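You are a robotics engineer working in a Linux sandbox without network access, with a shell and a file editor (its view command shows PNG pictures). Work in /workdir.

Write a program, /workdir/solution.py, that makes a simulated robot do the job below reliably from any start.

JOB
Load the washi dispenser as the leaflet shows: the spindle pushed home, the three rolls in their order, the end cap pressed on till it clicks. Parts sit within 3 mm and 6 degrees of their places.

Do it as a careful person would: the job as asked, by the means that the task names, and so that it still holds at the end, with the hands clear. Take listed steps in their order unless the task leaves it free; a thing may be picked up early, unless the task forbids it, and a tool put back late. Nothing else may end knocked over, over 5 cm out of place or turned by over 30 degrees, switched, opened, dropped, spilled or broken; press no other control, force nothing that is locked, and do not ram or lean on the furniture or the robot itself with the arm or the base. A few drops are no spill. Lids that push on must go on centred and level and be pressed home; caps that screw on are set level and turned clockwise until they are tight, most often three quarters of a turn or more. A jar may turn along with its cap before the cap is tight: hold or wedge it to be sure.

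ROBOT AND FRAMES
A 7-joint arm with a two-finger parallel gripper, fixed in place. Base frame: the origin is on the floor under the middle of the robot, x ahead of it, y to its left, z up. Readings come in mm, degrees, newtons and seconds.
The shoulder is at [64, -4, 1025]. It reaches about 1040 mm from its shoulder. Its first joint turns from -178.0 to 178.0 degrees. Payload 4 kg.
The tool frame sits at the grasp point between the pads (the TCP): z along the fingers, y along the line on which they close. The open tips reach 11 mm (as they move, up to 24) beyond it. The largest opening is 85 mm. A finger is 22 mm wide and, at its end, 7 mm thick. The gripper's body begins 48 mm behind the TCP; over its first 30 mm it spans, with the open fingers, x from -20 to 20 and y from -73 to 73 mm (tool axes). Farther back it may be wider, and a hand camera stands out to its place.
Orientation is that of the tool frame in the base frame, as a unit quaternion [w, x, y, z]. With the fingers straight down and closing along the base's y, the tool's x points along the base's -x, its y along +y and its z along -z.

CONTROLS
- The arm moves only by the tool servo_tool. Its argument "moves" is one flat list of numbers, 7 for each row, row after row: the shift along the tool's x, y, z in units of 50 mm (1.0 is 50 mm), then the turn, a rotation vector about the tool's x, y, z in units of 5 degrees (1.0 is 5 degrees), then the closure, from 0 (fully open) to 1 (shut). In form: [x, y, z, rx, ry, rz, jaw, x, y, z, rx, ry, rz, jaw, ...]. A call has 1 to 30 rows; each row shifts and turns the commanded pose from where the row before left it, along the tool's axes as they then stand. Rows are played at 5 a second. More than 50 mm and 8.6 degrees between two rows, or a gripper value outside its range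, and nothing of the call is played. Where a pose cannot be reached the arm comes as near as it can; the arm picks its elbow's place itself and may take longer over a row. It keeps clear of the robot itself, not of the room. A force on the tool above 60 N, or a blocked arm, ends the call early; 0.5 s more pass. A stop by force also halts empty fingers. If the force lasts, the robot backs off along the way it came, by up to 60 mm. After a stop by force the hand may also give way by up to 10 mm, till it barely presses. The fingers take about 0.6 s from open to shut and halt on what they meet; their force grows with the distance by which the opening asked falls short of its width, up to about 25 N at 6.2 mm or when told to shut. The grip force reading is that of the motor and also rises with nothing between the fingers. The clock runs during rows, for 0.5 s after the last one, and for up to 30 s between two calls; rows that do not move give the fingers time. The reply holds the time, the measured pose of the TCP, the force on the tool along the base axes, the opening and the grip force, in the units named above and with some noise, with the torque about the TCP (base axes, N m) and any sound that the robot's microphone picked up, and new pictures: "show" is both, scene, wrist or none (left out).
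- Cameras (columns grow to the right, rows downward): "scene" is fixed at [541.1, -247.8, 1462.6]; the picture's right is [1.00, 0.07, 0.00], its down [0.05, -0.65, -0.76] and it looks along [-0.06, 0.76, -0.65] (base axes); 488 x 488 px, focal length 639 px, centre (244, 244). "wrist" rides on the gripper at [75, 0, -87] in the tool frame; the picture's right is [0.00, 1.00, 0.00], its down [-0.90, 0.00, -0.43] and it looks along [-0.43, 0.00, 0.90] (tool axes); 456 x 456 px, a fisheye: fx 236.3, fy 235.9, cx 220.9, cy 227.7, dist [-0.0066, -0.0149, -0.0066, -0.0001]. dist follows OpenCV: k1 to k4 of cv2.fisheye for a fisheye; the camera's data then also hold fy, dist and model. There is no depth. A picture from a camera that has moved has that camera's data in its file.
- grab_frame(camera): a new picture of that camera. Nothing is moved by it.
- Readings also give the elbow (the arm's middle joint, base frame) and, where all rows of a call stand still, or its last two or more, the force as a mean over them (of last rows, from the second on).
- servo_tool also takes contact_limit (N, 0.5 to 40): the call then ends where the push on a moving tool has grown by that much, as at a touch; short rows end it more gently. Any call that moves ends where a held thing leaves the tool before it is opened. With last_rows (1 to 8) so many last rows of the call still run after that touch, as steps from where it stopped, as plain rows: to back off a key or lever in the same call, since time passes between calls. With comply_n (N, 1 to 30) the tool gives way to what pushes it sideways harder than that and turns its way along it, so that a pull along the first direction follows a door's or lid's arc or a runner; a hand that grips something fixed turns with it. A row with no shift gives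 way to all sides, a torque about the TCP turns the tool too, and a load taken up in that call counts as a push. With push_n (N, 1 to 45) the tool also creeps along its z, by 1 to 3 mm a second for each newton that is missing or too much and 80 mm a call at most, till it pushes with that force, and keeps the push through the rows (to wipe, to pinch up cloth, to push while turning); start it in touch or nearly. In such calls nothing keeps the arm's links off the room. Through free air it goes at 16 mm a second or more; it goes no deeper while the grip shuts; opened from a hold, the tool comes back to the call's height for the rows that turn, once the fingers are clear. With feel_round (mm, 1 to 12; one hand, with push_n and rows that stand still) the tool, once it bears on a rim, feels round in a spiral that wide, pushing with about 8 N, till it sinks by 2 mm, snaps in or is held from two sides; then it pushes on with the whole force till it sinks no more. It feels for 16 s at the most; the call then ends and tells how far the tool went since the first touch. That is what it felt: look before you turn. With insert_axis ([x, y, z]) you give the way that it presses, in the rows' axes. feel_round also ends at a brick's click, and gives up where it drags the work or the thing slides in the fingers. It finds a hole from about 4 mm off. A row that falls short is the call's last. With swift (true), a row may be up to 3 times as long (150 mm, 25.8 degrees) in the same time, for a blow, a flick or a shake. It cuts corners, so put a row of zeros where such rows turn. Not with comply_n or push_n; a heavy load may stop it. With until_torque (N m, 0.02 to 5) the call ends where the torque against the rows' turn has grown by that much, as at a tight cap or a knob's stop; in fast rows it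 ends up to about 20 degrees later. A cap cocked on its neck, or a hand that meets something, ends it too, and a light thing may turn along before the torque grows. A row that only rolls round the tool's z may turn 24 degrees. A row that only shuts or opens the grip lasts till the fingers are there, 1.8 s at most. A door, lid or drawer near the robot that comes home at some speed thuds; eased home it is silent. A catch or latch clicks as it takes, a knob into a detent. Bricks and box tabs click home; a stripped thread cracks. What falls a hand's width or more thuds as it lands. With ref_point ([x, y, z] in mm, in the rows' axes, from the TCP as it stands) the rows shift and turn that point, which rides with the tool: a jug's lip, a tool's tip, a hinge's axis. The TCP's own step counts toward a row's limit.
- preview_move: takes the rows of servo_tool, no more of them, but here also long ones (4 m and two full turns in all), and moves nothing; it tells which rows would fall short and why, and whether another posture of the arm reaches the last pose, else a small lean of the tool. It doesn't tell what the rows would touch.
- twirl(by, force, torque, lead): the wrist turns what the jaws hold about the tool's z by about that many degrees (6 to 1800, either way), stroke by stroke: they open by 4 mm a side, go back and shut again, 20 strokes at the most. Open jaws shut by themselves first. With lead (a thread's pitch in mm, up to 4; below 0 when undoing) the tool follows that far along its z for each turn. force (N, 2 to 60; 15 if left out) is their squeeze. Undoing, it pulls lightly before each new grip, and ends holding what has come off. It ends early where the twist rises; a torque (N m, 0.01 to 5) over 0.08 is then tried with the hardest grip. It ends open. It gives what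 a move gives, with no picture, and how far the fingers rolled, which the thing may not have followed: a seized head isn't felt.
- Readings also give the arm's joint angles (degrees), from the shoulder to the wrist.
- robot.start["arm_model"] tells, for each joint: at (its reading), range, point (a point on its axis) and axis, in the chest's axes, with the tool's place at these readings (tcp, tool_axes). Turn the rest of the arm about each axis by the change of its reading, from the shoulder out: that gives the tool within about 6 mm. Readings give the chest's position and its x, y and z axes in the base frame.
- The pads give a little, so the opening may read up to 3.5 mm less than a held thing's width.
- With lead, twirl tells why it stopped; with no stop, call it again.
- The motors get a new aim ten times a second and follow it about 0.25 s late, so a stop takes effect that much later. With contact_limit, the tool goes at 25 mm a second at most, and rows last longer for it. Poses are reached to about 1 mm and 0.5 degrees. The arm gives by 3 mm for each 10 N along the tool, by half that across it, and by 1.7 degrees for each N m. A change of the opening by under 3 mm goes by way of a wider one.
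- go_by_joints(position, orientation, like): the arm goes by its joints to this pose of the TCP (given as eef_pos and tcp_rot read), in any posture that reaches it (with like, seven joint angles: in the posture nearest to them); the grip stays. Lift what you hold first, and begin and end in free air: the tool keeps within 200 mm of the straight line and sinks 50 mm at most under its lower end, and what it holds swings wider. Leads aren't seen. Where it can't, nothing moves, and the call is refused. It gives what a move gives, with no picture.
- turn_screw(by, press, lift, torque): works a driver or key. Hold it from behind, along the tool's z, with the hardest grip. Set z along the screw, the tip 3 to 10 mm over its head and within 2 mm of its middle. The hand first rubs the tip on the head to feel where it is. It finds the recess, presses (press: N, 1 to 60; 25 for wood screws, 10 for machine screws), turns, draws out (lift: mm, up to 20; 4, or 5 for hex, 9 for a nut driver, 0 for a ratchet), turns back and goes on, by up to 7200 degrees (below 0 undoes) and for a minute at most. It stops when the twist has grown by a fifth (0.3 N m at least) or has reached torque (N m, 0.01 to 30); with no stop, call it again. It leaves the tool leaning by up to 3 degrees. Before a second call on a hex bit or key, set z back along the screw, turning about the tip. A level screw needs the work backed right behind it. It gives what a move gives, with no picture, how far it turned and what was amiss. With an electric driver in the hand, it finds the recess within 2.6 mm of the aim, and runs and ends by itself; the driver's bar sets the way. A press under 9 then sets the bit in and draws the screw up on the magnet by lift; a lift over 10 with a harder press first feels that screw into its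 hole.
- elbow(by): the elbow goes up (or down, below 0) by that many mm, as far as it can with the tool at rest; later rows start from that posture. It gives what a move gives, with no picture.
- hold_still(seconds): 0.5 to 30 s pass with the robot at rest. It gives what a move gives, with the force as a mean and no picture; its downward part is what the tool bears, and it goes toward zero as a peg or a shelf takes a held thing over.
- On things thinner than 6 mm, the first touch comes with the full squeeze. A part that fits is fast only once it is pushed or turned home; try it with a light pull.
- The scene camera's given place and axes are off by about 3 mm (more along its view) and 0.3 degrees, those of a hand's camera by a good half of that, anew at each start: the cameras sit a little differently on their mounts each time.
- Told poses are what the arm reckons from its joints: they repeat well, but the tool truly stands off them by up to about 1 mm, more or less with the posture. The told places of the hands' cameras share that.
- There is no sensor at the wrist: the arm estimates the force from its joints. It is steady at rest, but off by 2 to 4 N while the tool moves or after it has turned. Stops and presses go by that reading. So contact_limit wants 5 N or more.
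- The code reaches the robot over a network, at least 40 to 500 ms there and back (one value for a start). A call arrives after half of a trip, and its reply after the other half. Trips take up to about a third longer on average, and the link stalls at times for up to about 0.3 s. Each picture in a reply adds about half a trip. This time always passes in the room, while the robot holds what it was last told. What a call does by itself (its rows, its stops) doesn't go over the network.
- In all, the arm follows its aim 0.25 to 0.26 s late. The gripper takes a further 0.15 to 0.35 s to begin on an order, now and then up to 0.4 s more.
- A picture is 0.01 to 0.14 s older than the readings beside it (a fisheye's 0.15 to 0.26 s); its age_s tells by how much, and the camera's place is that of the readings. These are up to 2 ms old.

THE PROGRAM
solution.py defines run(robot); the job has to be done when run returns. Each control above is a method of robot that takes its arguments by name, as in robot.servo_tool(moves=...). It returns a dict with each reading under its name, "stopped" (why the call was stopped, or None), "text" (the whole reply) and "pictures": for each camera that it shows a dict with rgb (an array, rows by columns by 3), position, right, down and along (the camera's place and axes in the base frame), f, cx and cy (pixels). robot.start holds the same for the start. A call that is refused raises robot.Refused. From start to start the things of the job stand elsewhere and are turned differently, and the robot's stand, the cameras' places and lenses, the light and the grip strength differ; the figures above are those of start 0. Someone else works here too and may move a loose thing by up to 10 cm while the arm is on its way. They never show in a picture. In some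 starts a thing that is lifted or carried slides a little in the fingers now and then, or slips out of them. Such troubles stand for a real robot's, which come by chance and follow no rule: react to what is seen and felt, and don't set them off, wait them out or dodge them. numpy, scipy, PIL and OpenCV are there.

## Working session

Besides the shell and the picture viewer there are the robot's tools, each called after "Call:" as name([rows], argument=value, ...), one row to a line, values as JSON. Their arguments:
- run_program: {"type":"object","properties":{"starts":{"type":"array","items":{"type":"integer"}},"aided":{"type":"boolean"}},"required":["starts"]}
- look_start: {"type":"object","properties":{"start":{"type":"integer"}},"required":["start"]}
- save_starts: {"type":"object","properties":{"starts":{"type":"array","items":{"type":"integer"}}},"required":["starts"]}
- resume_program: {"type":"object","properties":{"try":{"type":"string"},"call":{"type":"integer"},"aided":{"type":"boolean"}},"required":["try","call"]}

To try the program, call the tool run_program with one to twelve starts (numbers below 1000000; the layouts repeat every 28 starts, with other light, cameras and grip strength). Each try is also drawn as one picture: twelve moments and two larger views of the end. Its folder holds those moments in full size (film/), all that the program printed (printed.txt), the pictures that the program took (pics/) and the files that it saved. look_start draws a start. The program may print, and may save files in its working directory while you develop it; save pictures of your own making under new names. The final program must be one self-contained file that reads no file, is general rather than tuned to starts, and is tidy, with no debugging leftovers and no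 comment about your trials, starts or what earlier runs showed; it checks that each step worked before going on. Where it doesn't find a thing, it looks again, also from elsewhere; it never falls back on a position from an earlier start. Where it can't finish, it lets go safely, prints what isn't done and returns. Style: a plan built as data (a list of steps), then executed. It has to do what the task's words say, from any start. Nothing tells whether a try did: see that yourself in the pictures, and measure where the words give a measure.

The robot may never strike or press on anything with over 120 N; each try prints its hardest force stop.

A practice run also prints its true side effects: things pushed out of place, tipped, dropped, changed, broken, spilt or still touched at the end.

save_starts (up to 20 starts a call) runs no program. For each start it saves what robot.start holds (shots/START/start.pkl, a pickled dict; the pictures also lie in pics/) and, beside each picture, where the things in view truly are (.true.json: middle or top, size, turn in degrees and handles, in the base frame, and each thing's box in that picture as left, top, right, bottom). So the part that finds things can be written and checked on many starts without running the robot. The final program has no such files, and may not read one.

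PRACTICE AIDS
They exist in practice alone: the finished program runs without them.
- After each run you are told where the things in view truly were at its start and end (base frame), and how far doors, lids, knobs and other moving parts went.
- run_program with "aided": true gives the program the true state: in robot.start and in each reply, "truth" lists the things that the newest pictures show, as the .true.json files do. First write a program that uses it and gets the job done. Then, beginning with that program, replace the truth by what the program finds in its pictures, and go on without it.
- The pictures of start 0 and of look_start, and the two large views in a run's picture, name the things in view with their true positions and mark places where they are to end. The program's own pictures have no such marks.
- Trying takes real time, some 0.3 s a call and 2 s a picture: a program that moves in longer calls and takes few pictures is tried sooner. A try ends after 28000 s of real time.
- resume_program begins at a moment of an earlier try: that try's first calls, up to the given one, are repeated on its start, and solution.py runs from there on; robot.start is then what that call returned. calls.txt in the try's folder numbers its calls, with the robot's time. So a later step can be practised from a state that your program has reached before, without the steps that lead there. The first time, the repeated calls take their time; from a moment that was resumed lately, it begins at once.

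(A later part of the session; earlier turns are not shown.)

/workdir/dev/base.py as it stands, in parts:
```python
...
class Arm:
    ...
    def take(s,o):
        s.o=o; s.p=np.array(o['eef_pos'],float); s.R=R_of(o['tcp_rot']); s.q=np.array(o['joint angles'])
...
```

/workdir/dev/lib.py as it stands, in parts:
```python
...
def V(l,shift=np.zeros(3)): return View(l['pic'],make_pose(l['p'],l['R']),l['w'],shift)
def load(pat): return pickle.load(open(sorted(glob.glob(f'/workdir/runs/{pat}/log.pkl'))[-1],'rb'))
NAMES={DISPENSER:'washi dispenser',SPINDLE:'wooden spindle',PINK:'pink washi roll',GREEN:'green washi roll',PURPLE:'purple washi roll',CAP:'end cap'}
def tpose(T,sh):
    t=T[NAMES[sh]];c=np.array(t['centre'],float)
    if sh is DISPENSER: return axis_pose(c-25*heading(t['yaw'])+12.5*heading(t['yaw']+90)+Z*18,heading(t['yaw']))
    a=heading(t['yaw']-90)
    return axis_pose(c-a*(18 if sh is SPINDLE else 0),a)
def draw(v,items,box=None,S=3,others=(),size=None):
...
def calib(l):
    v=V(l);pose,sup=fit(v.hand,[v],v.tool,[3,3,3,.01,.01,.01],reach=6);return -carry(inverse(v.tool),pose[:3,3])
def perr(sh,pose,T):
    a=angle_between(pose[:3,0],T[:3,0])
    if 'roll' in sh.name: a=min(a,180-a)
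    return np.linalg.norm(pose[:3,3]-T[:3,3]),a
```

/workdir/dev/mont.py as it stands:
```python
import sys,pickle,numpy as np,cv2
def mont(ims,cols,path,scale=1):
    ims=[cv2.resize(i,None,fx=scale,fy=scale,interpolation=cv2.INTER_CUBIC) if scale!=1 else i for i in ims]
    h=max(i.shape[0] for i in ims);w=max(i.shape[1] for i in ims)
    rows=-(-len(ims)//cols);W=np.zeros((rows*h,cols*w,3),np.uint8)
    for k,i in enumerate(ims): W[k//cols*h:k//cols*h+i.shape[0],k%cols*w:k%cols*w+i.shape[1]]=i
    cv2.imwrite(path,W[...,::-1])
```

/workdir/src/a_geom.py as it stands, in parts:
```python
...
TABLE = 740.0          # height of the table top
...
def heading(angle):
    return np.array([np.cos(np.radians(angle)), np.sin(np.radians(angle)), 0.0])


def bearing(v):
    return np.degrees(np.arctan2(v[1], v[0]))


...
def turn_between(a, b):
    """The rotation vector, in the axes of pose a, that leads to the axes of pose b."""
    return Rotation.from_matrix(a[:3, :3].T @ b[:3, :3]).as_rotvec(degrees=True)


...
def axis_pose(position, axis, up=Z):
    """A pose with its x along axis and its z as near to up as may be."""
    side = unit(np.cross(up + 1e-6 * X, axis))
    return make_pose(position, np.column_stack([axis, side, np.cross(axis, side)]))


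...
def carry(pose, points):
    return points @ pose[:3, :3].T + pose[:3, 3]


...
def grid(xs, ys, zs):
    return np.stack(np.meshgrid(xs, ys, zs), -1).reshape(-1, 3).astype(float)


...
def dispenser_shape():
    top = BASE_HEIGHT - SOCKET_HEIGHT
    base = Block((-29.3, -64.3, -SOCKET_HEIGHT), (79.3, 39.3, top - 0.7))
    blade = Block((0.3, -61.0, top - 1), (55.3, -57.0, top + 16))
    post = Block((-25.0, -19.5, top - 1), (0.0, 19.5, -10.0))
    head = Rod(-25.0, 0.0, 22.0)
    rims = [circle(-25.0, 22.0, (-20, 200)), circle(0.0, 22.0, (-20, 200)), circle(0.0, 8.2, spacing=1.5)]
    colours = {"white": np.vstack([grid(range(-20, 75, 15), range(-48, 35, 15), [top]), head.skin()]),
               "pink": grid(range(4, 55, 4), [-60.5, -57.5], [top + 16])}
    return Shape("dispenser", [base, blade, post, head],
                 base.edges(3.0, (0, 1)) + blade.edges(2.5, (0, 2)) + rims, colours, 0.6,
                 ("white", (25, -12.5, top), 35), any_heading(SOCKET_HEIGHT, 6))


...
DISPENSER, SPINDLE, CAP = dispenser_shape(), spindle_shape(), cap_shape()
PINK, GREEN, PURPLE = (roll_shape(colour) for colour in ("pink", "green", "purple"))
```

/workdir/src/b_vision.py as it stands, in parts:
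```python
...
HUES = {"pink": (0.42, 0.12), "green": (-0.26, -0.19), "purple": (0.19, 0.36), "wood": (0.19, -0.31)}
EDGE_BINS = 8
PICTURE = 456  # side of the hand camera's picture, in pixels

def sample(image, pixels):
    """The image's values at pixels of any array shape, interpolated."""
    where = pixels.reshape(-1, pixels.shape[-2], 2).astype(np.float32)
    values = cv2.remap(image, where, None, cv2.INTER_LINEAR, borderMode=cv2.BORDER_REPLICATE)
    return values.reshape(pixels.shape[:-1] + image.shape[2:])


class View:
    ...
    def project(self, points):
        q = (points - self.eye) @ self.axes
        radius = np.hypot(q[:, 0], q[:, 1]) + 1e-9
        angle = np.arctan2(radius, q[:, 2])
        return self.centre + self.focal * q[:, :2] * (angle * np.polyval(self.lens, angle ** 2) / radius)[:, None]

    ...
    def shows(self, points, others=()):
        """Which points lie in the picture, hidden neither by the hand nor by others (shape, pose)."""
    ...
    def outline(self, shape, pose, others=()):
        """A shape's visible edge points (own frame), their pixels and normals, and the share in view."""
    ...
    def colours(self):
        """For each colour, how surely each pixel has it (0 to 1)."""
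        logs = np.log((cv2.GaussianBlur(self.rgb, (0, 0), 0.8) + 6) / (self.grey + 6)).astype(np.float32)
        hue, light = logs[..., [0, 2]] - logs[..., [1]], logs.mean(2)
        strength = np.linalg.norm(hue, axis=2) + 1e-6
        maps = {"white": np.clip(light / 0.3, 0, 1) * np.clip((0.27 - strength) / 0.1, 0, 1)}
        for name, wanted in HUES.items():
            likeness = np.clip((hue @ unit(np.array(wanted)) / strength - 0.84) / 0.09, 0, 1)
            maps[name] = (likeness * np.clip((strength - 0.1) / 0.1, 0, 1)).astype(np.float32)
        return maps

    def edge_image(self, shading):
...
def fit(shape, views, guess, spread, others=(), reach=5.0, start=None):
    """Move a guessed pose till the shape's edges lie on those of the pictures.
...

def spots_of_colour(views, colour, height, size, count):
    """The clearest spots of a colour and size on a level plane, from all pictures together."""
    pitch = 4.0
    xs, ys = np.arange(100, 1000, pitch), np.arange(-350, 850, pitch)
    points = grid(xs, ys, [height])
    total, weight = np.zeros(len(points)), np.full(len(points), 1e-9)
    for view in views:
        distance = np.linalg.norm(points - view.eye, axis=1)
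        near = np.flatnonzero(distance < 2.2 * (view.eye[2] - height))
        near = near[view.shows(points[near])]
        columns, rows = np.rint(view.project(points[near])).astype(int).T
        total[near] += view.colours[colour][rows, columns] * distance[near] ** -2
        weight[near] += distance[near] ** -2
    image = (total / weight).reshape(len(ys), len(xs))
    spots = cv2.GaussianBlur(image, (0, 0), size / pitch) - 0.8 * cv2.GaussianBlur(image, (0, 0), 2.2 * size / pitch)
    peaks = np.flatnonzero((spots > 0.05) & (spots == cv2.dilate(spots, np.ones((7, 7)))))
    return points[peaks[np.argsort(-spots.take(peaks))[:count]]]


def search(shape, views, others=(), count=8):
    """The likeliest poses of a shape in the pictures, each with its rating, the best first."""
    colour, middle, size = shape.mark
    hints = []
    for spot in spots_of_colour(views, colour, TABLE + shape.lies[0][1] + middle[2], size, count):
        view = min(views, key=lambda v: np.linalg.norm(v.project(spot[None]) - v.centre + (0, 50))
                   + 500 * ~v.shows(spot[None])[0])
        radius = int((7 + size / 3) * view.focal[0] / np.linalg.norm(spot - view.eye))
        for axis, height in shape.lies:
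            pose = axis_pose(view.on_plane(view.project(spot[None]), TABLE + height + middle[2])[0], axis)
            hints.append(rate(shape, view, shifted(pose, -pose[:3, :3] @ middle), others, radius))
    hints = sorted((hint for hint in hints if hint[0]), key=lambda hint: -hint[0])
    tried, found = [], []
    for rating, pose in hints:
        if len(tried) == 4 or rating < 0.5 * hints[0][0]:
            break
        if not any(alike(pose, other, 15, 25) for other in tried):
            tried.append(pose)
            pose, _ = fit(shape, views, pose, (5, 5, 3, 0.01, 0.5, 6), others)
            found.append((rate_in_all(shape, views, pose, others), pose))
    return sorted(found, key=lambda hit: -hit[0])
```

View /workdir/v/a.png

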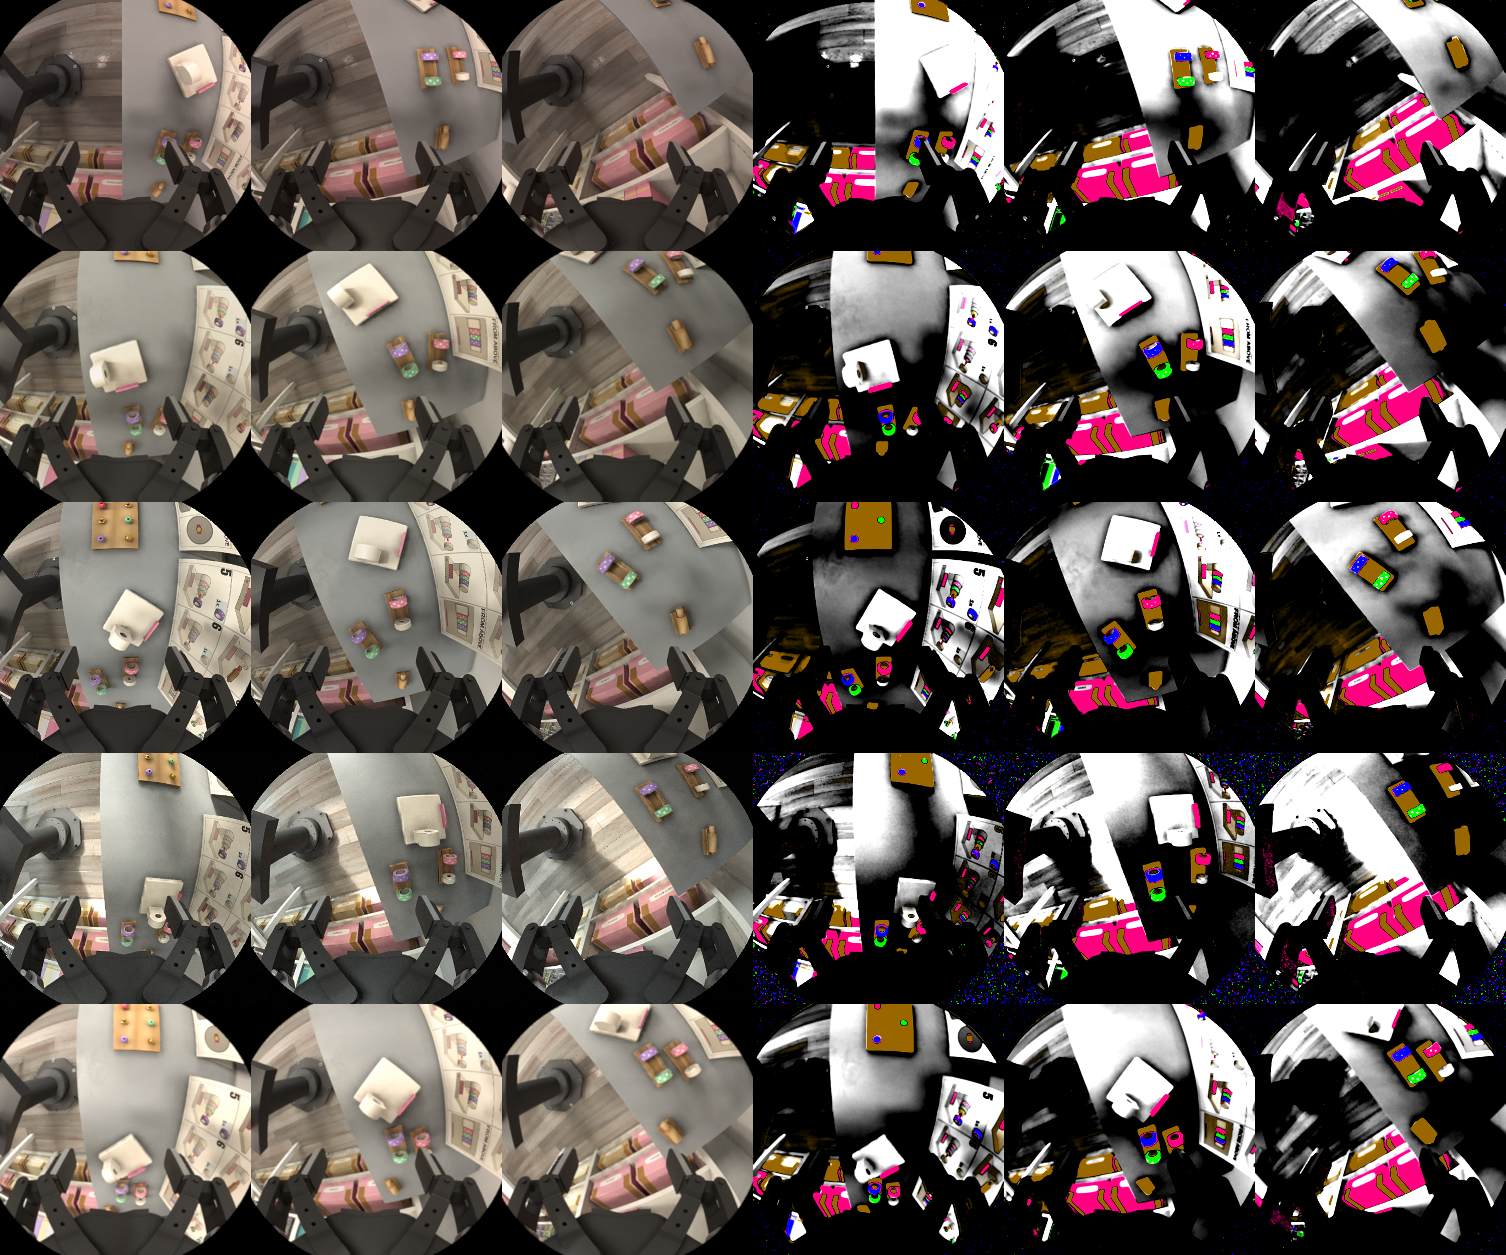

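```bash
cd /workdir; python - <<'E'
s=open('src/a_geom.py').read()
s=s.replace('''colours = {"white": np.vstack([grid''','''colours = {"plain": np.vstack([grid''').replace('''("white", (25, -12.5, top), 35)''','''("pink", (27.5, -59, top + 12), 12)''')
open('src/a_geom.py','w').write(s)
s=open('src/b_vision.py').read()
a=s.index('        logs = np.log((cv2.Gauss');b=s.index('        for name, wanted in HUES')
s=s[:a]+'''        logs = np.log((cv2.GaussianBlur(self.rgb, (0, 0), 0.8) + 6) / (self.grey + 6)).astype(np.float32)
        hue, light = logs[..., [0, 2]] - logs[..., [1]], logs.mean(2)
        strength = np.linalg.norm(hue, axis=2) + 1e-6
        pale = np.clip((0.3 - strength) / 0.1, 0, 1)
        around = cv2.medianBlur(np.clip(light * 80 + 160, 0, 255).astype(np.uint8), 101) / np.float32(80) - 2
        rough = np.hypot(*np.gradient(cv2.GaussianBlur(light, (0, 0), 1.5)))
        maps = {"white": pale * np.clip((light - around) / 0.3, 0, 1),
                "plain": pale * np.clip(1.5 - rough / 0.02, 0, 1)}
'''+s[b:]
a=s.index('def spots_of_colour');b=s.index('def search')
s=s[:a]+'''def spots_of_colour(views, colour, height, size, count):
    """The clearest spots of a colour and size, with bare table round them, in all pictures together."""
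    pitch = 4.0
    xs, ys = np.arange(100, 1000, pitch), np.arange(-350, 850, pitch)
    points = grid(xs, ys, [height])
    sums = np.zeros((len(points), 3))
    for view in views:
        distance = np.linalg.norm(points - view.eye, axis=1)
        near = np.flatnonzero(distance < 2.2 * (view.eye[2] - height))
        near = near[view.shows(points[near])]
        columns, rows = np.rint(view.project(points[near])).astype(int).T
        layers = [view.colours[colour][rows, columns], view.colours["plain"][rows, columns], np.ones(len(near))]
        sums[near] += np.column_stack(layers) / distance[near, None] ** 2
    image = (sums / (sums[:, 2:] + 1e-12)).reshape(len(ys), len(xs), 3)
    spot, rim, surroundings = (cv2.GaussianBlur(image, (0, 0), sigma / pitch) for sigma in (size, 2.2 * size, 45))
    spots = (spot - 0.8 * rim)[..., 0] * (surroundings[..., 1] / (surroundings[..., 2] + 0.1)) ** 2
    peaks = np.flatnonzero((spots > 0.1 * spots.max()) & (spots == cv2.dilate(spots, np.ones((7, 7)))))
    return points[peaks[np.argsort(-spots.take(peaks))[:count]]]


'''+s[b:]
open('src/b_vision.py','w').write(s)
E
cat > dev/t5.py <<'E'
from lib import *
import time
for f in sorted(glob.glob('/workdir/runs/008*/log.pkl')):
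    L=pickle.load(open(f,'rb'))[:3];c=calib(L[0]);vs=[V(l,c) for l in L];T=L[-1]['truth'];t0=time.time()
    s=f[-10:-8]
    for sh in NAMES:
        r=search(sh,vs);t=tpose(T,sh)
        sp=spots_of_colour(vs,sh.mark[0],TABLE+sh.lies[0][1]+sh.mark[1][2],sh.mark[2],20);d=np.linalg.norm(sp-carry(t,np.array(sh.mark[1])),axis=1)
        bad=[a for a,p in r if perr(sh,p,t)[0]>40]+[0]
        print(s,sh.name[:6],'#%d %2.0f'%(d.argmin(),d.min()),'%.2f %3.0f %3.0f'%(r[0][0],*perr(sh,r[0][1],t)),'%.2f'%bad[0],end=' | ' if sh not in (PINK,CAP) else '\n')
E
python dev/t5.py
```

```text
28 dispen #0  6 0.58   2   1 0.00 | 28 spindl #0  5 0.51   2   1 0.31 | 28 pink r #3 12 0.63   2   1 0.00
28 green  #0  6 0.58   2   1 0.33 | 28 purple #0  9 0.67   1   0 0.46 | 28 end ca #13  3 0.45 613  10 0.45
29 dispen #0  4 0.51   3   1 0.22 | 29 spindl #0 11 0.47   3   0 0.00 | 29 pink r #4  4 0.51   4   0 0.25
29 green  #0 11 0.65   1   1 0.00 | 29 purple #0 11 0.65   2   0 0.36 | 29 end ca #11 136 0.34 270 120 0.34
30 dispen #1  1 0.53   1   0 0.00 | 30 spindl #0 12 0.45   4   1 0.33 | 30 pink r #0 11 0.53   2   2 0.39
30 green  #0  9 0.58   2   1 0.00 | 30 purple #0  7 0.64   2   1 0.00 | 30 end ca #4  8 0.59   3   3 0.30
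31 dispen #1  5 0.51   4   1 0.25 | 31 spindl #0  5 0.47   3   2 0.34 | 31 pink r #2  9 0.62   6   1 0.00
31 green  #0  7 0.59   2   2 0.29 | 31 purple #0  8 0.70   1   2 0.31 | 31 end ca #4 10 0.53   2   0 0.39
32 dispen #1  9 0.46   3   0 0.21 | 32 spindl #0 11 0.47   4   5 0.32 | 32 pink r #1 13 0.61   2   0 0.28
32 green  #0 13 0.50   2   2 0.27 | 32 purple #0 11 0.62   2   1 0.27 | 32 end ca #2 204 0.40 414 100 0.40
33 dispen #0  5 0.42   1   1 0.22 | 33 spindl #0  9 0.52   1   0 0.35 | 33 pink r #14 14 0.18 529  84 0.18
33 green  #0  8 0.51   3   1 0.30 | 33 purple #0 10 0.59   2   0 0.31 | 33 end ca #8 223 0.52 476   8 0.52
34 dispen #1  4 0.51   4   1 0.00 | 34 spindl #0 11 0.53   6   0 0.36 | 34 pink r #0  9 0.77   3   1 0.33
34 green  #0 14 0.65   3   1 0.00 | 34 purple #0  9 0.71   4   0 0.12 | 34 end ca #9  7 0.46 335 165 0.46
35 dispen #2  3 0.54   2   0 0.00 | 35 spindl #0 13 0.50   3   0 0.30 | 35 pink r #0 13 0.65   2   1 0.26
35 green  #0  9 0.64   2   1 0.00 | 35 purple #0  6 0.66   2   1 0.28 | 35 end ca #10  1 0.52 377  99 0.52
36 dispen #0  5 0.52   1   1 0.26 | 36 spindl #0  2 0.49   5   1 0.35 | 36 pink r #2  3 0.55   2   1 0.24
36 green  #0  8 0.61   2   0 0.00 | 36 purple #0  7 0.76   1   1 0.00 | 36 end ca #7  4 0.65   2   0 0.43
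37 dispen #0 11 0.42   1   1 0.13 | 37 spindl #0  7 0.50   3   0 0.32 | 37 pink r #2 15 0.58   1   1 0.00
37 green  #0  9 0.63   1   1 0.00 | 37 purple #0  8 0.69   1   1 0.00 | 37 end ca #13  7 0.32 208 180 0.32
38 dispen #0 10 0.53   5   1 0.00 | 38 spindl #0 16 0.50   9   1 0.29 | 38 pink r #4 12 0.66   5   0 0.32
38 green  #0 10 0.54   7   0 0.26 | 38 purple #2 11 0.66   4   2 0.00 | 38 end ca #6  1 0.58   5   2 0.48
41 dispen #2 10 0.47   2   1 0.24 | 41 spindl #0 10 0.58   2   0 0.36 | 41 pink r #2  8 0.76   1   0 0.26
41 green  #0  9 0.67   4   1 0.25 | 41 purple #1  8 0.69   2   0 0.33 | 41 end ca #18  6 0.39 332 165 0.39
```

```bash
cd /workdir; cat > dev/t6.py <<'E'
from lib import *
def fuse(views,f,height,pitch=3.):
    xs, ys = np.arange(200, 1000, pitch), np.arange(-250, 750, pitch)
    points = grid(xs, ys, [height]);S=0;W=1e-12
    for view in views:
        distance = np.linalg.norm(points - view.eye, axis=1)
        w=(distance < 2.2 * (view.eye[2] - height))*view.shows(points)/distance**2
        S=S+sample(f(view).astype(np.float32),view.project(points).reshape(len(ys),len(xs),2))*w.reshape(len(ys),len(xs),1);W=W+w.reshape(len(ys),len(xs),1)
    return (S/W)[::-1]
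A=[];B=[];C=[]
for s in sys.argv[1:]:
    L=load(f'008_start{s}')[:3];c=calib(L[0]);vs=[V(l,c) for l in L]
    A.append(fuse(vs,lambda v:v.rgb,767).astype(np.uint8))
    B.append((fuse(vs,lambda v:np.dstack([v.colours['plain']]*3),740)*255).astype(np.uint8))
    C.append((fuse(vs,lambda v:np.dstack([v.colours['white'],v.colours['pink'],v.colours['wood']]),772)*255).astype(np.uint8))
mont(A+B+C,len(A),'v/a.png')
E
python dev/t6.py 28 29 32 33 37 41
```

```text
(no output)
```

View /workdir/v/a.png

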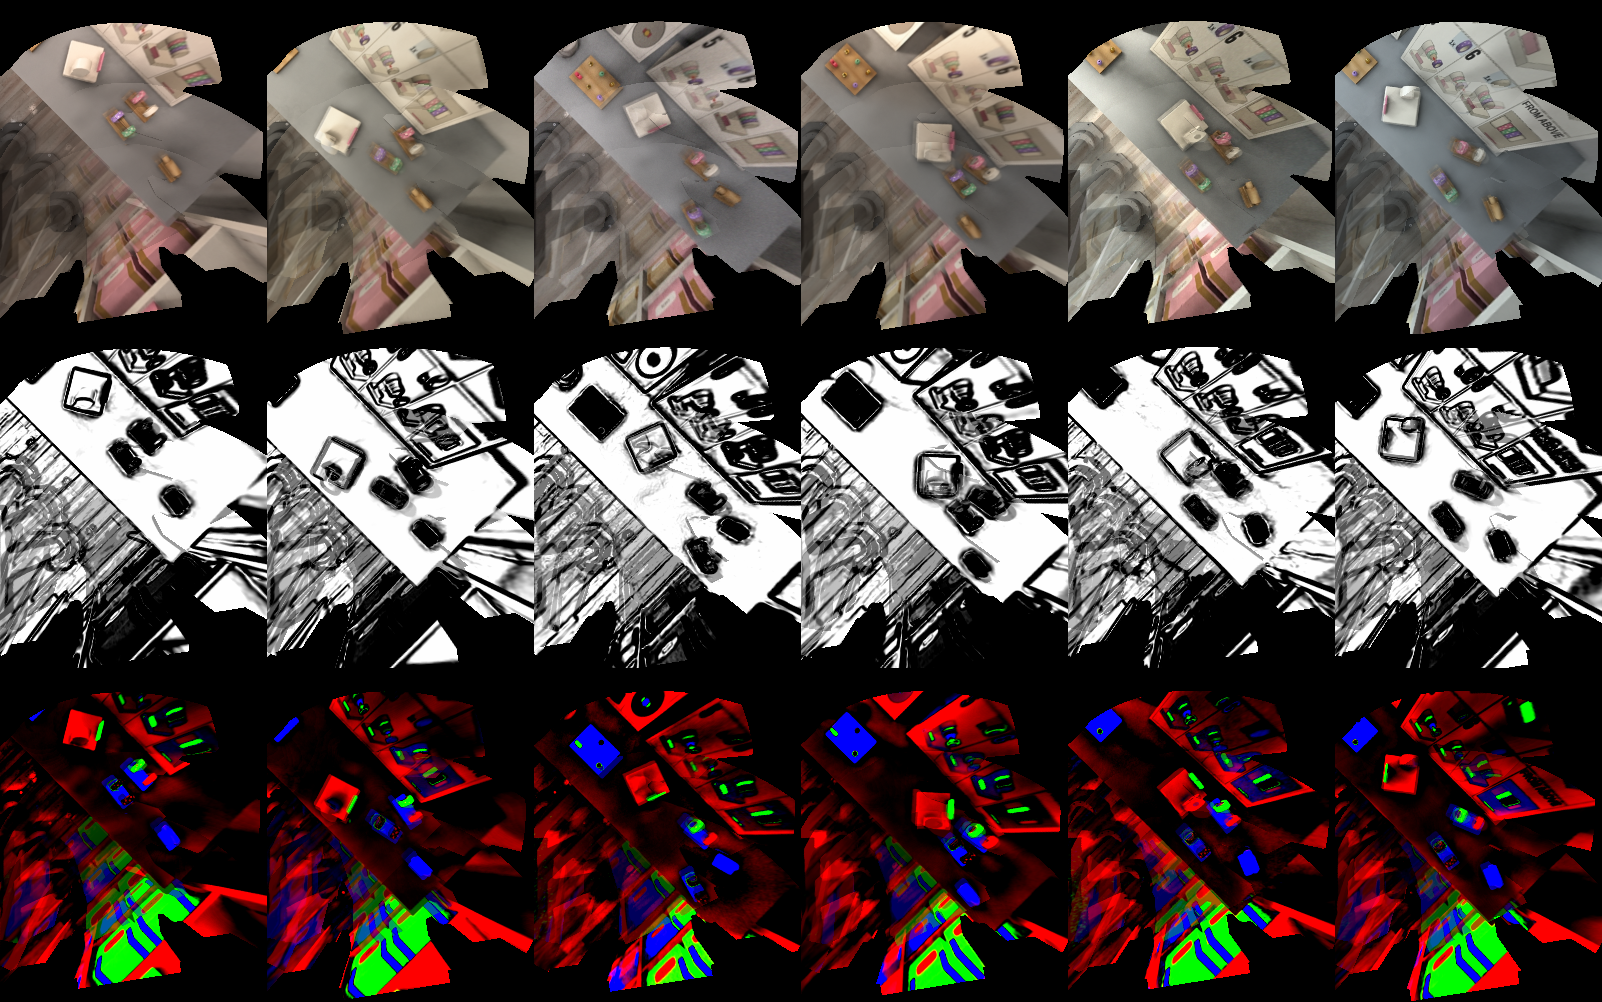

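```bash
cd /workdir; python - <<'E'
s=open('src/b_vision.py').read()
a=s.index('def spots_of_colour');b=s.index('def search')
s=s[:a]+'''def top_view(views, colour, height):
    """A map of a colour on a level plane, from all pictures together, and the place of each cell."""
    xs, ys = np.arange(100, 1000, MAP_CELL), np.arange(-350, 850, MAP_CELL)
    points = grid(xs, ys, [height])
    total, weight = np.zeros(len(points)), np.full(len(points), 1e-20)
    for view in views:
        distance = np.linalg.norm(points - view.eye, axis=1)
        near = np.flatnonzero(distance < 2.2 * (view.eye[2] - height))
        near = near[view.shows(points[near])]
        columns, rows = np.rint(view.project(points[near])).astype(int).T
        total[near] += view.colours[colour][rows, columns] / distance[near] ** 4
        weight[near] += 1 / distance[near] ** 4
    return (total / weight).reshape(len(ys), len(xs)), points


class Table:
    """The table top, from its front edge to the foot of the leaflets that lean on the wall."""

    def __init__(self, views):
        image, points = top_view(views, "plain", TABLE)
        bare = cv2.morphologyEx(np.uint8(image > 0.85), cv2.MORPH_OPEN, np.ones((4, 4)))
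        _, labels = cv2.connectedComponents(bare, connectivity=4)
        areas = np.bincount(labels[labels > 0], minlength=2)
        points = points[(areas > 0.3 * areas.max())[labels].ravel()]

        def front_line(angle):
            """How many bare cells lie along the nearest line across this direction."""
            depth = points @ heading(angle)
            return (depth < np.percentile(depth, 1) + 12).sum()

        self.inward = heading(max(np.arange(0, 90, 0.5), key=front_line))
        self.along = np.cross(Z, self.inward)
        depth = points @ self.inward
        self.front = np.percentile(depth, 0.5) - 8
        counts = np.histogram(depth, self.front + np.arange(0, 500, 10))[0]
        self.back = self.front + 10 * (19 + (counts[17:-3] - counts[20:]).argmax())
        self.end = np.percentile(points @ self.along, 0.5)

    def bears(self, points):
        depth = points @ self.inward
        return (depth > self.front) & (depth < self.back + 10) & (points @ self.along > self.end)

    def middle(self, near, height):
        """The point over the table's middle line that is nearest to another."""
        return self.along * (near @ self.along) + self.inward * (0.6 * self.front + 0.4 * self.back) + Z * height


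def spots_of_colour(views, table, colour, height, size):
    """The spots of a colour and size on the table, the clearest first."""
    image, points = top_view(views, colour, height)
    spots = (cv2.GaussianBlur(image, (0, 0), size / MAP_CELL)
             - 0.8 * cv2.GaussianBlur(image, (0, 0), 2.2 * size / MAP_CELL))
    peaks = np.flatnonzero((spots > 0.03) & (spots == cv2.dilate(spots, np.ones((7, 7)))))
    peaks = peaks[table.bears(points[peaks])]
    return points[peaks[np.argsort(-spots.take(peaks))]]


'''+s[b:]
s=s.replace("def search(shape, views, others=(), count=8):","def search(shape, views, table, others=()):").replace("spots_of_colour(views, colour, TABLE + shape.lies[0][1] + middle[2], size, count):","spots_of_colour(views, table, colour, TABLE + shape.lies[0][1] + middle[2], size)[:10]:")
s=s.replace("PICTURE = 456 ","MAP_CELL = 4.0\nPICTURE = 456 ")
open('src/b_vision.py','w').write(s)
E
cat > dev/t5.py <<'E'
from lib import *
import time
for f in sorted(glob.glob('/workdir/runs/008*/log.pkl')):
    L=pickle.load(open(f,'rb'))[:3];c=calib(L[0]);vs=[V(l,c) for l in L];T=L[-1]['truth'];t0=time.time()
    s=f[-10:-8];tb=Table(vs);le=T.get('leaflet')
    print(s,'n %.1f front %.0f back %.0f end %.0f'%(bearing(tb.inward),tb.front,tb.back,tb.end),le and (le['yaw']+90,round(np.array(le['centre'])@heading(le['yaw']+90)-72)))
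    for sh in NAMES:
        r=search(sh,vs,tb);t=tpose(T,sh)
        sp=spots_of_colour(vs,tb,sh.mark[0],TABLE+sh.lies[0][1]+sh.mark[1][2],sh.mark[2]);d=np.linalg.norm(sp-carry(t,np.array(sh.mark[1])),axis=1)
        bad=[a for a,p in r if perr(sh,p,t)[0]>40]+[0]
        print(sh.name[:3],'#%d %2.0f'%(d.argmin(),d.min()),'%.2f %1.0f %1.0f'%(r[0][0],*perr(sh,r[0][1],t)),'%.2f'%bad[0],end=' | ' if sh is not CAP else '\n')
E
python dev/t5.py
```

```text
28 n 45.0 front 553 back 823 end -457 (45.0, 832)
dis #1  6 0.58 2 1 0.00 | spi #0  5 0.51 2 1 0.33 | pin #0 13 0.63 2 1 0.00 | gre #0  7 0.58 2 1 0.00 | pur #0  3 0.67 1 0 0.00 | end #0  6 0.55 1 0 0.44
29 n 45.0 front 452 back 722 end -460 (44.0, 732)
dis #1  4 0.51 3 1 0.22 | spi #0  3 0.47 3 0 0.00 | pin #0  6 0.51 4 0 0.00 | gre #0  9 0.65 1 1 0.00 | pur #0  3 0.65 2 0 0.00 | end #0  2 0.63 2 1 0.29
30 n 64.0 front 290 back 560 end -850 (48.0, 712)
dis #1  1 0.53 1 0 0.00 | spi #0 10 0.46 4 1 0.29 | pin #0 11 0.53 2 2 0.28 | gre #0  9 0.58 2 1 0.00 | pur #0  4 0.64 2 1 0.00 | end #0  5 0.59 3 3 0.34
31 n 45.0 front 503 back 773 end -573 (46.0, 772)
dis #1  5 0.51 4 1 0.25 | spi #0  9 0.47 3 2 0.40 | pin #1  9 0.62 5 1 0.29 | gre #0  8 0.60 2 1 0.00 | pur #0  3 0.70 1 1 0.00 | end #0  4 0.53 2 0 0.30
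32 n 45.0 front 503 back 773 end -652 (45.0, 775)
dis #2  9 0.46 3 0 0.00 | spi #0  7 0.47 4 5 0.28 | pin #0  7 0.61 2 0 0.28 | gre #0 10 0.50 2 2 0.00 | pur #0  9 0.62 2 1 0.00 | end #0  8 0.62 2 1 0.00
33 n 45.0 front 503 back 773 end -607 (42.0, 773)
dis #1  5 0.42 1 1 0.00 | spi #0  7 0.51 1 0 0.38 | pin #1 14 0.62 2 3 0.00 | gre #0  8 0.52 3 1 0.00 | pur #0 10 0.59 2 0 0.00 | end #0  7 0.65 2 1 0.00
34 n 45.0 front 454 back 694 end -657 (42.0, 705)
dis #2  4 0.51 4 1 0.00 | spi #0  7 0.53 6 1 0.35 | pin #0 11 0.77 3 1 0.33 | gre #0 13 0.65 3 1 0.00 | pur #0  9 0.71 4 0 0.00 | end #0  7 0.69 3 2 0.00
35 n 45.5 front 391 back 681 end -565 (45.0, 682)
dis #2  7 0.54 2 0 0.00 | spi #0  8 0.49 3 2 0.24 | pin #0 13 0.65 2 1 0.00 | gre #0  5 0.64 2 1 0.00 | pur #0  1 0.66 2 1 0.00 | end #1  1 0.56 2 0 0.31
36 n 45.0 front 503 back 773 end -584 (45.0, 769)
dis #3  4 0.52 1 1 0.29 | spi #0  6 0.49 6 1 0.39 | pin #1  8 0.55 2 1 0.32 | gre #0  8 0.61 2 0 0.00 | pur #0  7 0.76 1 1 0.00 | end #0  6 0.65 2 0 0.29
37 n 45.0 front 503 back 753 end -610 (48.0, 759)
dis #2  5 0.42 1 1 0.15 | spi #0  7 0.50 3 0 0.37 | pin #1 15 0.58 1 1 0.00 | gre #0  5 0.63 1 1 0.00 | pur #0  7 0.69 1 1 0.00 | end #0  4 0.63 2 1 0.00
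38 n 45.0 front 452 back 702 end -559 (43.0, 709)
dis #1  4 0.53 5 1 0.00 | spi #0  8 0.51 9 1 0.33 | pin #0 12 0.66 5 0 0.00 | gre #0  5 0.54 7 0 0.00 | pur #0  6 0.66 4 2 0.00 | end #0  4 0.58 5 2 0.32
41 n 45.0 front 454 back 694 end -508 (45.0, 698)
dis #1  5 0.47 2 1 0.00 | spi #0  3 0.58 2 0 0.00 | pin #0  8 0.76 1 0 0.26 | gre #0  6 0.67 4 1 0.00 | pur #0  8 0.69 2 0 0.00 | end #0  3 0.71 2 0 0.00
```

```bash
cd /workdir; python - <<'E'
s=open('src/b_vision.py').read()
a=s.index('        def front_line');b=s.index('    def bears')
s=s[:a]+'''        def front_edge(angle):
            """The clearest line across this direction that has a band of bare table behind it."""
            counts = np.histogram(points @ heading(angle), np.arange(200, 1100, 5))[0]
            rise = (counts[3:-40] - counts[:-43]) * np.convolve(counts, np.ones(40), "valid")[4:]
            return rise.max(), angle, 205 + 5 * rise.argmax()

        _, angle, self.front = max(map(front_edge, np.arange(0, 90, 0.5)))
        self.inward, self.along = heading(angle), heading(angle + 90)
        points = points[points @ self.inward > self.front]
        counts = np.histogram(points @ self.inward, self.front + np.arange(0, 400, 10))[0]
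        self.back = self.front + 10 * (19 + (counts[17:-3] - counts[20:]).argmax())
        self.end = np.percentile(points @ self.along, 0.5)

'''+s[b:]
open('src/b_vision.py','w').write(s)
E
cat > dev/t7.py <<'E'
from lib import *
for f in sorted(glob.glob('/workdir/runs/008*/log.pkl')):
    L=pickle.load(open(f,'rb'))[:3];vs=[V(l) for l in L];tb=Table(vs)
    print(f[-10:-8],'n %.1f f %.0f b %.0f e %.0f'%(bearing(tb.inward),tb.front,tb.back,tb.end),end=' | ')
print()
ims=[]
for run in ['007_start13','005_start15','004_start15','003_start2']:
  L=[l for l in load(run) if l['cam']=='wrist'];c=None
  s=run.split('start')[1];d=pickle.load(open(f'/workdir/shots/{s}/start.pkl','rb'));q=d['tcp_rot']
  c=calib(dict(pic=d['pictures']['wrist'],p=d['eef_pos'],R=Rotation.from_quat(q[1:]+q[:1]).as_matrix(),w=d['width']))
  for l in L:
    if 'washi dispenser' not in l['truth']: continue
    T=tpose(l['truth'],DISPENSER);v=V(l,c)
    if v.outline(DISPENSER,T)[3]<.45 or np.linalg.norm(v.eye-T[:3,3])>260: continue
    if l['tag'].startswith(('pre','grip','lift','home','front')) or (l['tag'].startswith('above') and 'spindle' not in l['tag']): continue
    oth=[(sh,tpose(l['truth'],sh) if sh is SPINDLE and 0 else axis_pose(np.array(l['truth'][NAMES[sh]]['centre'])-(18*T[:3,0] if sh is SPINDLE else 0),T[:3,0])) for sh in (SPINDLE,PINK,GREEN,PURPLE,CAP) if NAMES[sh] in l['truth'] and np.linalg.norm(np.array(l['truth'][NAMES[sh]]['centre'])-T[:3,3])<90]
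    p,sup=fit(DISPENSER,[v],T,[3,3,3,.01,.01,3],oth,reach=5)
    print(run,l['tag'][:12].ljust(12),carry(inverse(T),v.eye).round(),np.array([*carry(inverse(T),p[:3,3]),turn_between(T,p)[2],sup]))
    ims.append(draw(v,[(DISPENSER,p)],S=1.6,size=120,others=oth))
mont(ims[:2]+ims[6:8]+ims[12:20],4,'v/a.png')
E
python dev/t7.py
```

```text
28 n 45.0 f 555 b 815 e -485 | 29 n 45.0 f 455 b 725 e -460 | 30 n 45.0 f 455 b 725 e -649 | 31 n 45.0 f 505 b 765 e -573 | 32 n 45.0 f 505 b 765 e -649 | 33 n 45.0 f 505 b 765 e -607 | 34 n 45.0 f 460 b 680 e -655 | 35 n 45.0 f 410 b 680 e -561 | 36 n 45.0 f 505 b 765 e -584 | 37 n 45.0 f 505 b 765 e -612 | 38 n 45.0 f 455 b 685 e -561 | 41 n 45.0 f 455 b 685 e -508 | 
007_start13 above wooden [131.  -1. 138.] [ 1.42 -0.54  0.05 -0.4   0.77]
007_start13 left wooden  [107.  -1. 157.] [ 1.63 -0.44  0.4  -0.59  0.87]
007_start13 left pink wa [ 93.  -2. 153.] [ 1.9  -0.45  0.17 -0.74  0.83]
007_start13 left green w [107.  -1. 150.] [ 1.24 -0.52  0.12 -0.63  0.82]
007_start13 left purple  [121.  -1. 153.] [ 1.59 -0.13  0.04 -0.52  0.86]
007_start13 left end cap [135.  -4. 150.] [ 1.61 -0.79  0.22  0.43  0.8 ]
005_start15 above wooden [128.   2. 132.] [0.42 0.7  1.26 0.14 0.86]
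005_start15 left wooden  [100.  -2. 154.] [0.37 0.43 0.66 0.07 0.76]
005_start15 left pink wa [ 84.   0. 150.] [0.1  0.18 1.14 0.56 0.91]
005_start15 left green w [ 99.   1. 149.] [-0.59  0.45  0.82  0.61  0.75]
005_start15 left purple  [132.  -6. 151.] [ 0.95  0.96  0.9  -0.26  0.76]
005_start15 left end cap [154.  -8. 149.] [ 1.66  1.01  0.64 -0.3   0.81]
004_start15 disp         [ 54.   4. 118.] [-0.77  0.9   1.19  0.44  0.74]
004_start15 disp         [91.  3. 91.] [-0.65  0.89  0.89  0.22  0.67]
004_start15 disp         [125.   2.  71.] [-0.27  0.39  0.72  0.14  0.68]
004_start15 disp         [65. 75. 94.] [-0.8   1.61  0.46  0.22  0.61]
004_start15 disp         [ -6. 104.  94.] [-2.35 -1.11 -1.13  0.86  0.79]
004_start15 disp         [ -5.  31. 146.] [-2.33  1.48  1.31  0.42  0.87]
004_start15 disp         [ -5. -98.  95.] [-1.52  0.69  0.37  0.15  0.7 ]
004_start15 disp         [ -6. -26. 145.] [-1.33 -0.42  0.25  0.09  0.84]
004_start15 disp         [-106.    3.   95.] [-0.71  0.11 -0.53 -0.54  0.73]
004_start15 disp         [-35.   2. 145.] [-3.65  0.22  1.76  0.3   0.87]
003_start2 disp         [ 25.  62. 149.] [-1.47  0.87 -0.27  0.14  0.7 ]
003_start2 disp         [-48. -12. 149.] [-1.41 -0.33 -0.6  -0.34  0.7 ]
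003_start2 disp         [ 25. -87. 149.] [-1.3  -0.87  0.59 -0.22  0.71]
003_start2 disp         [ 99. -13. 148.] [ 0.    0.54  0.67 -0.06  0.69]
```

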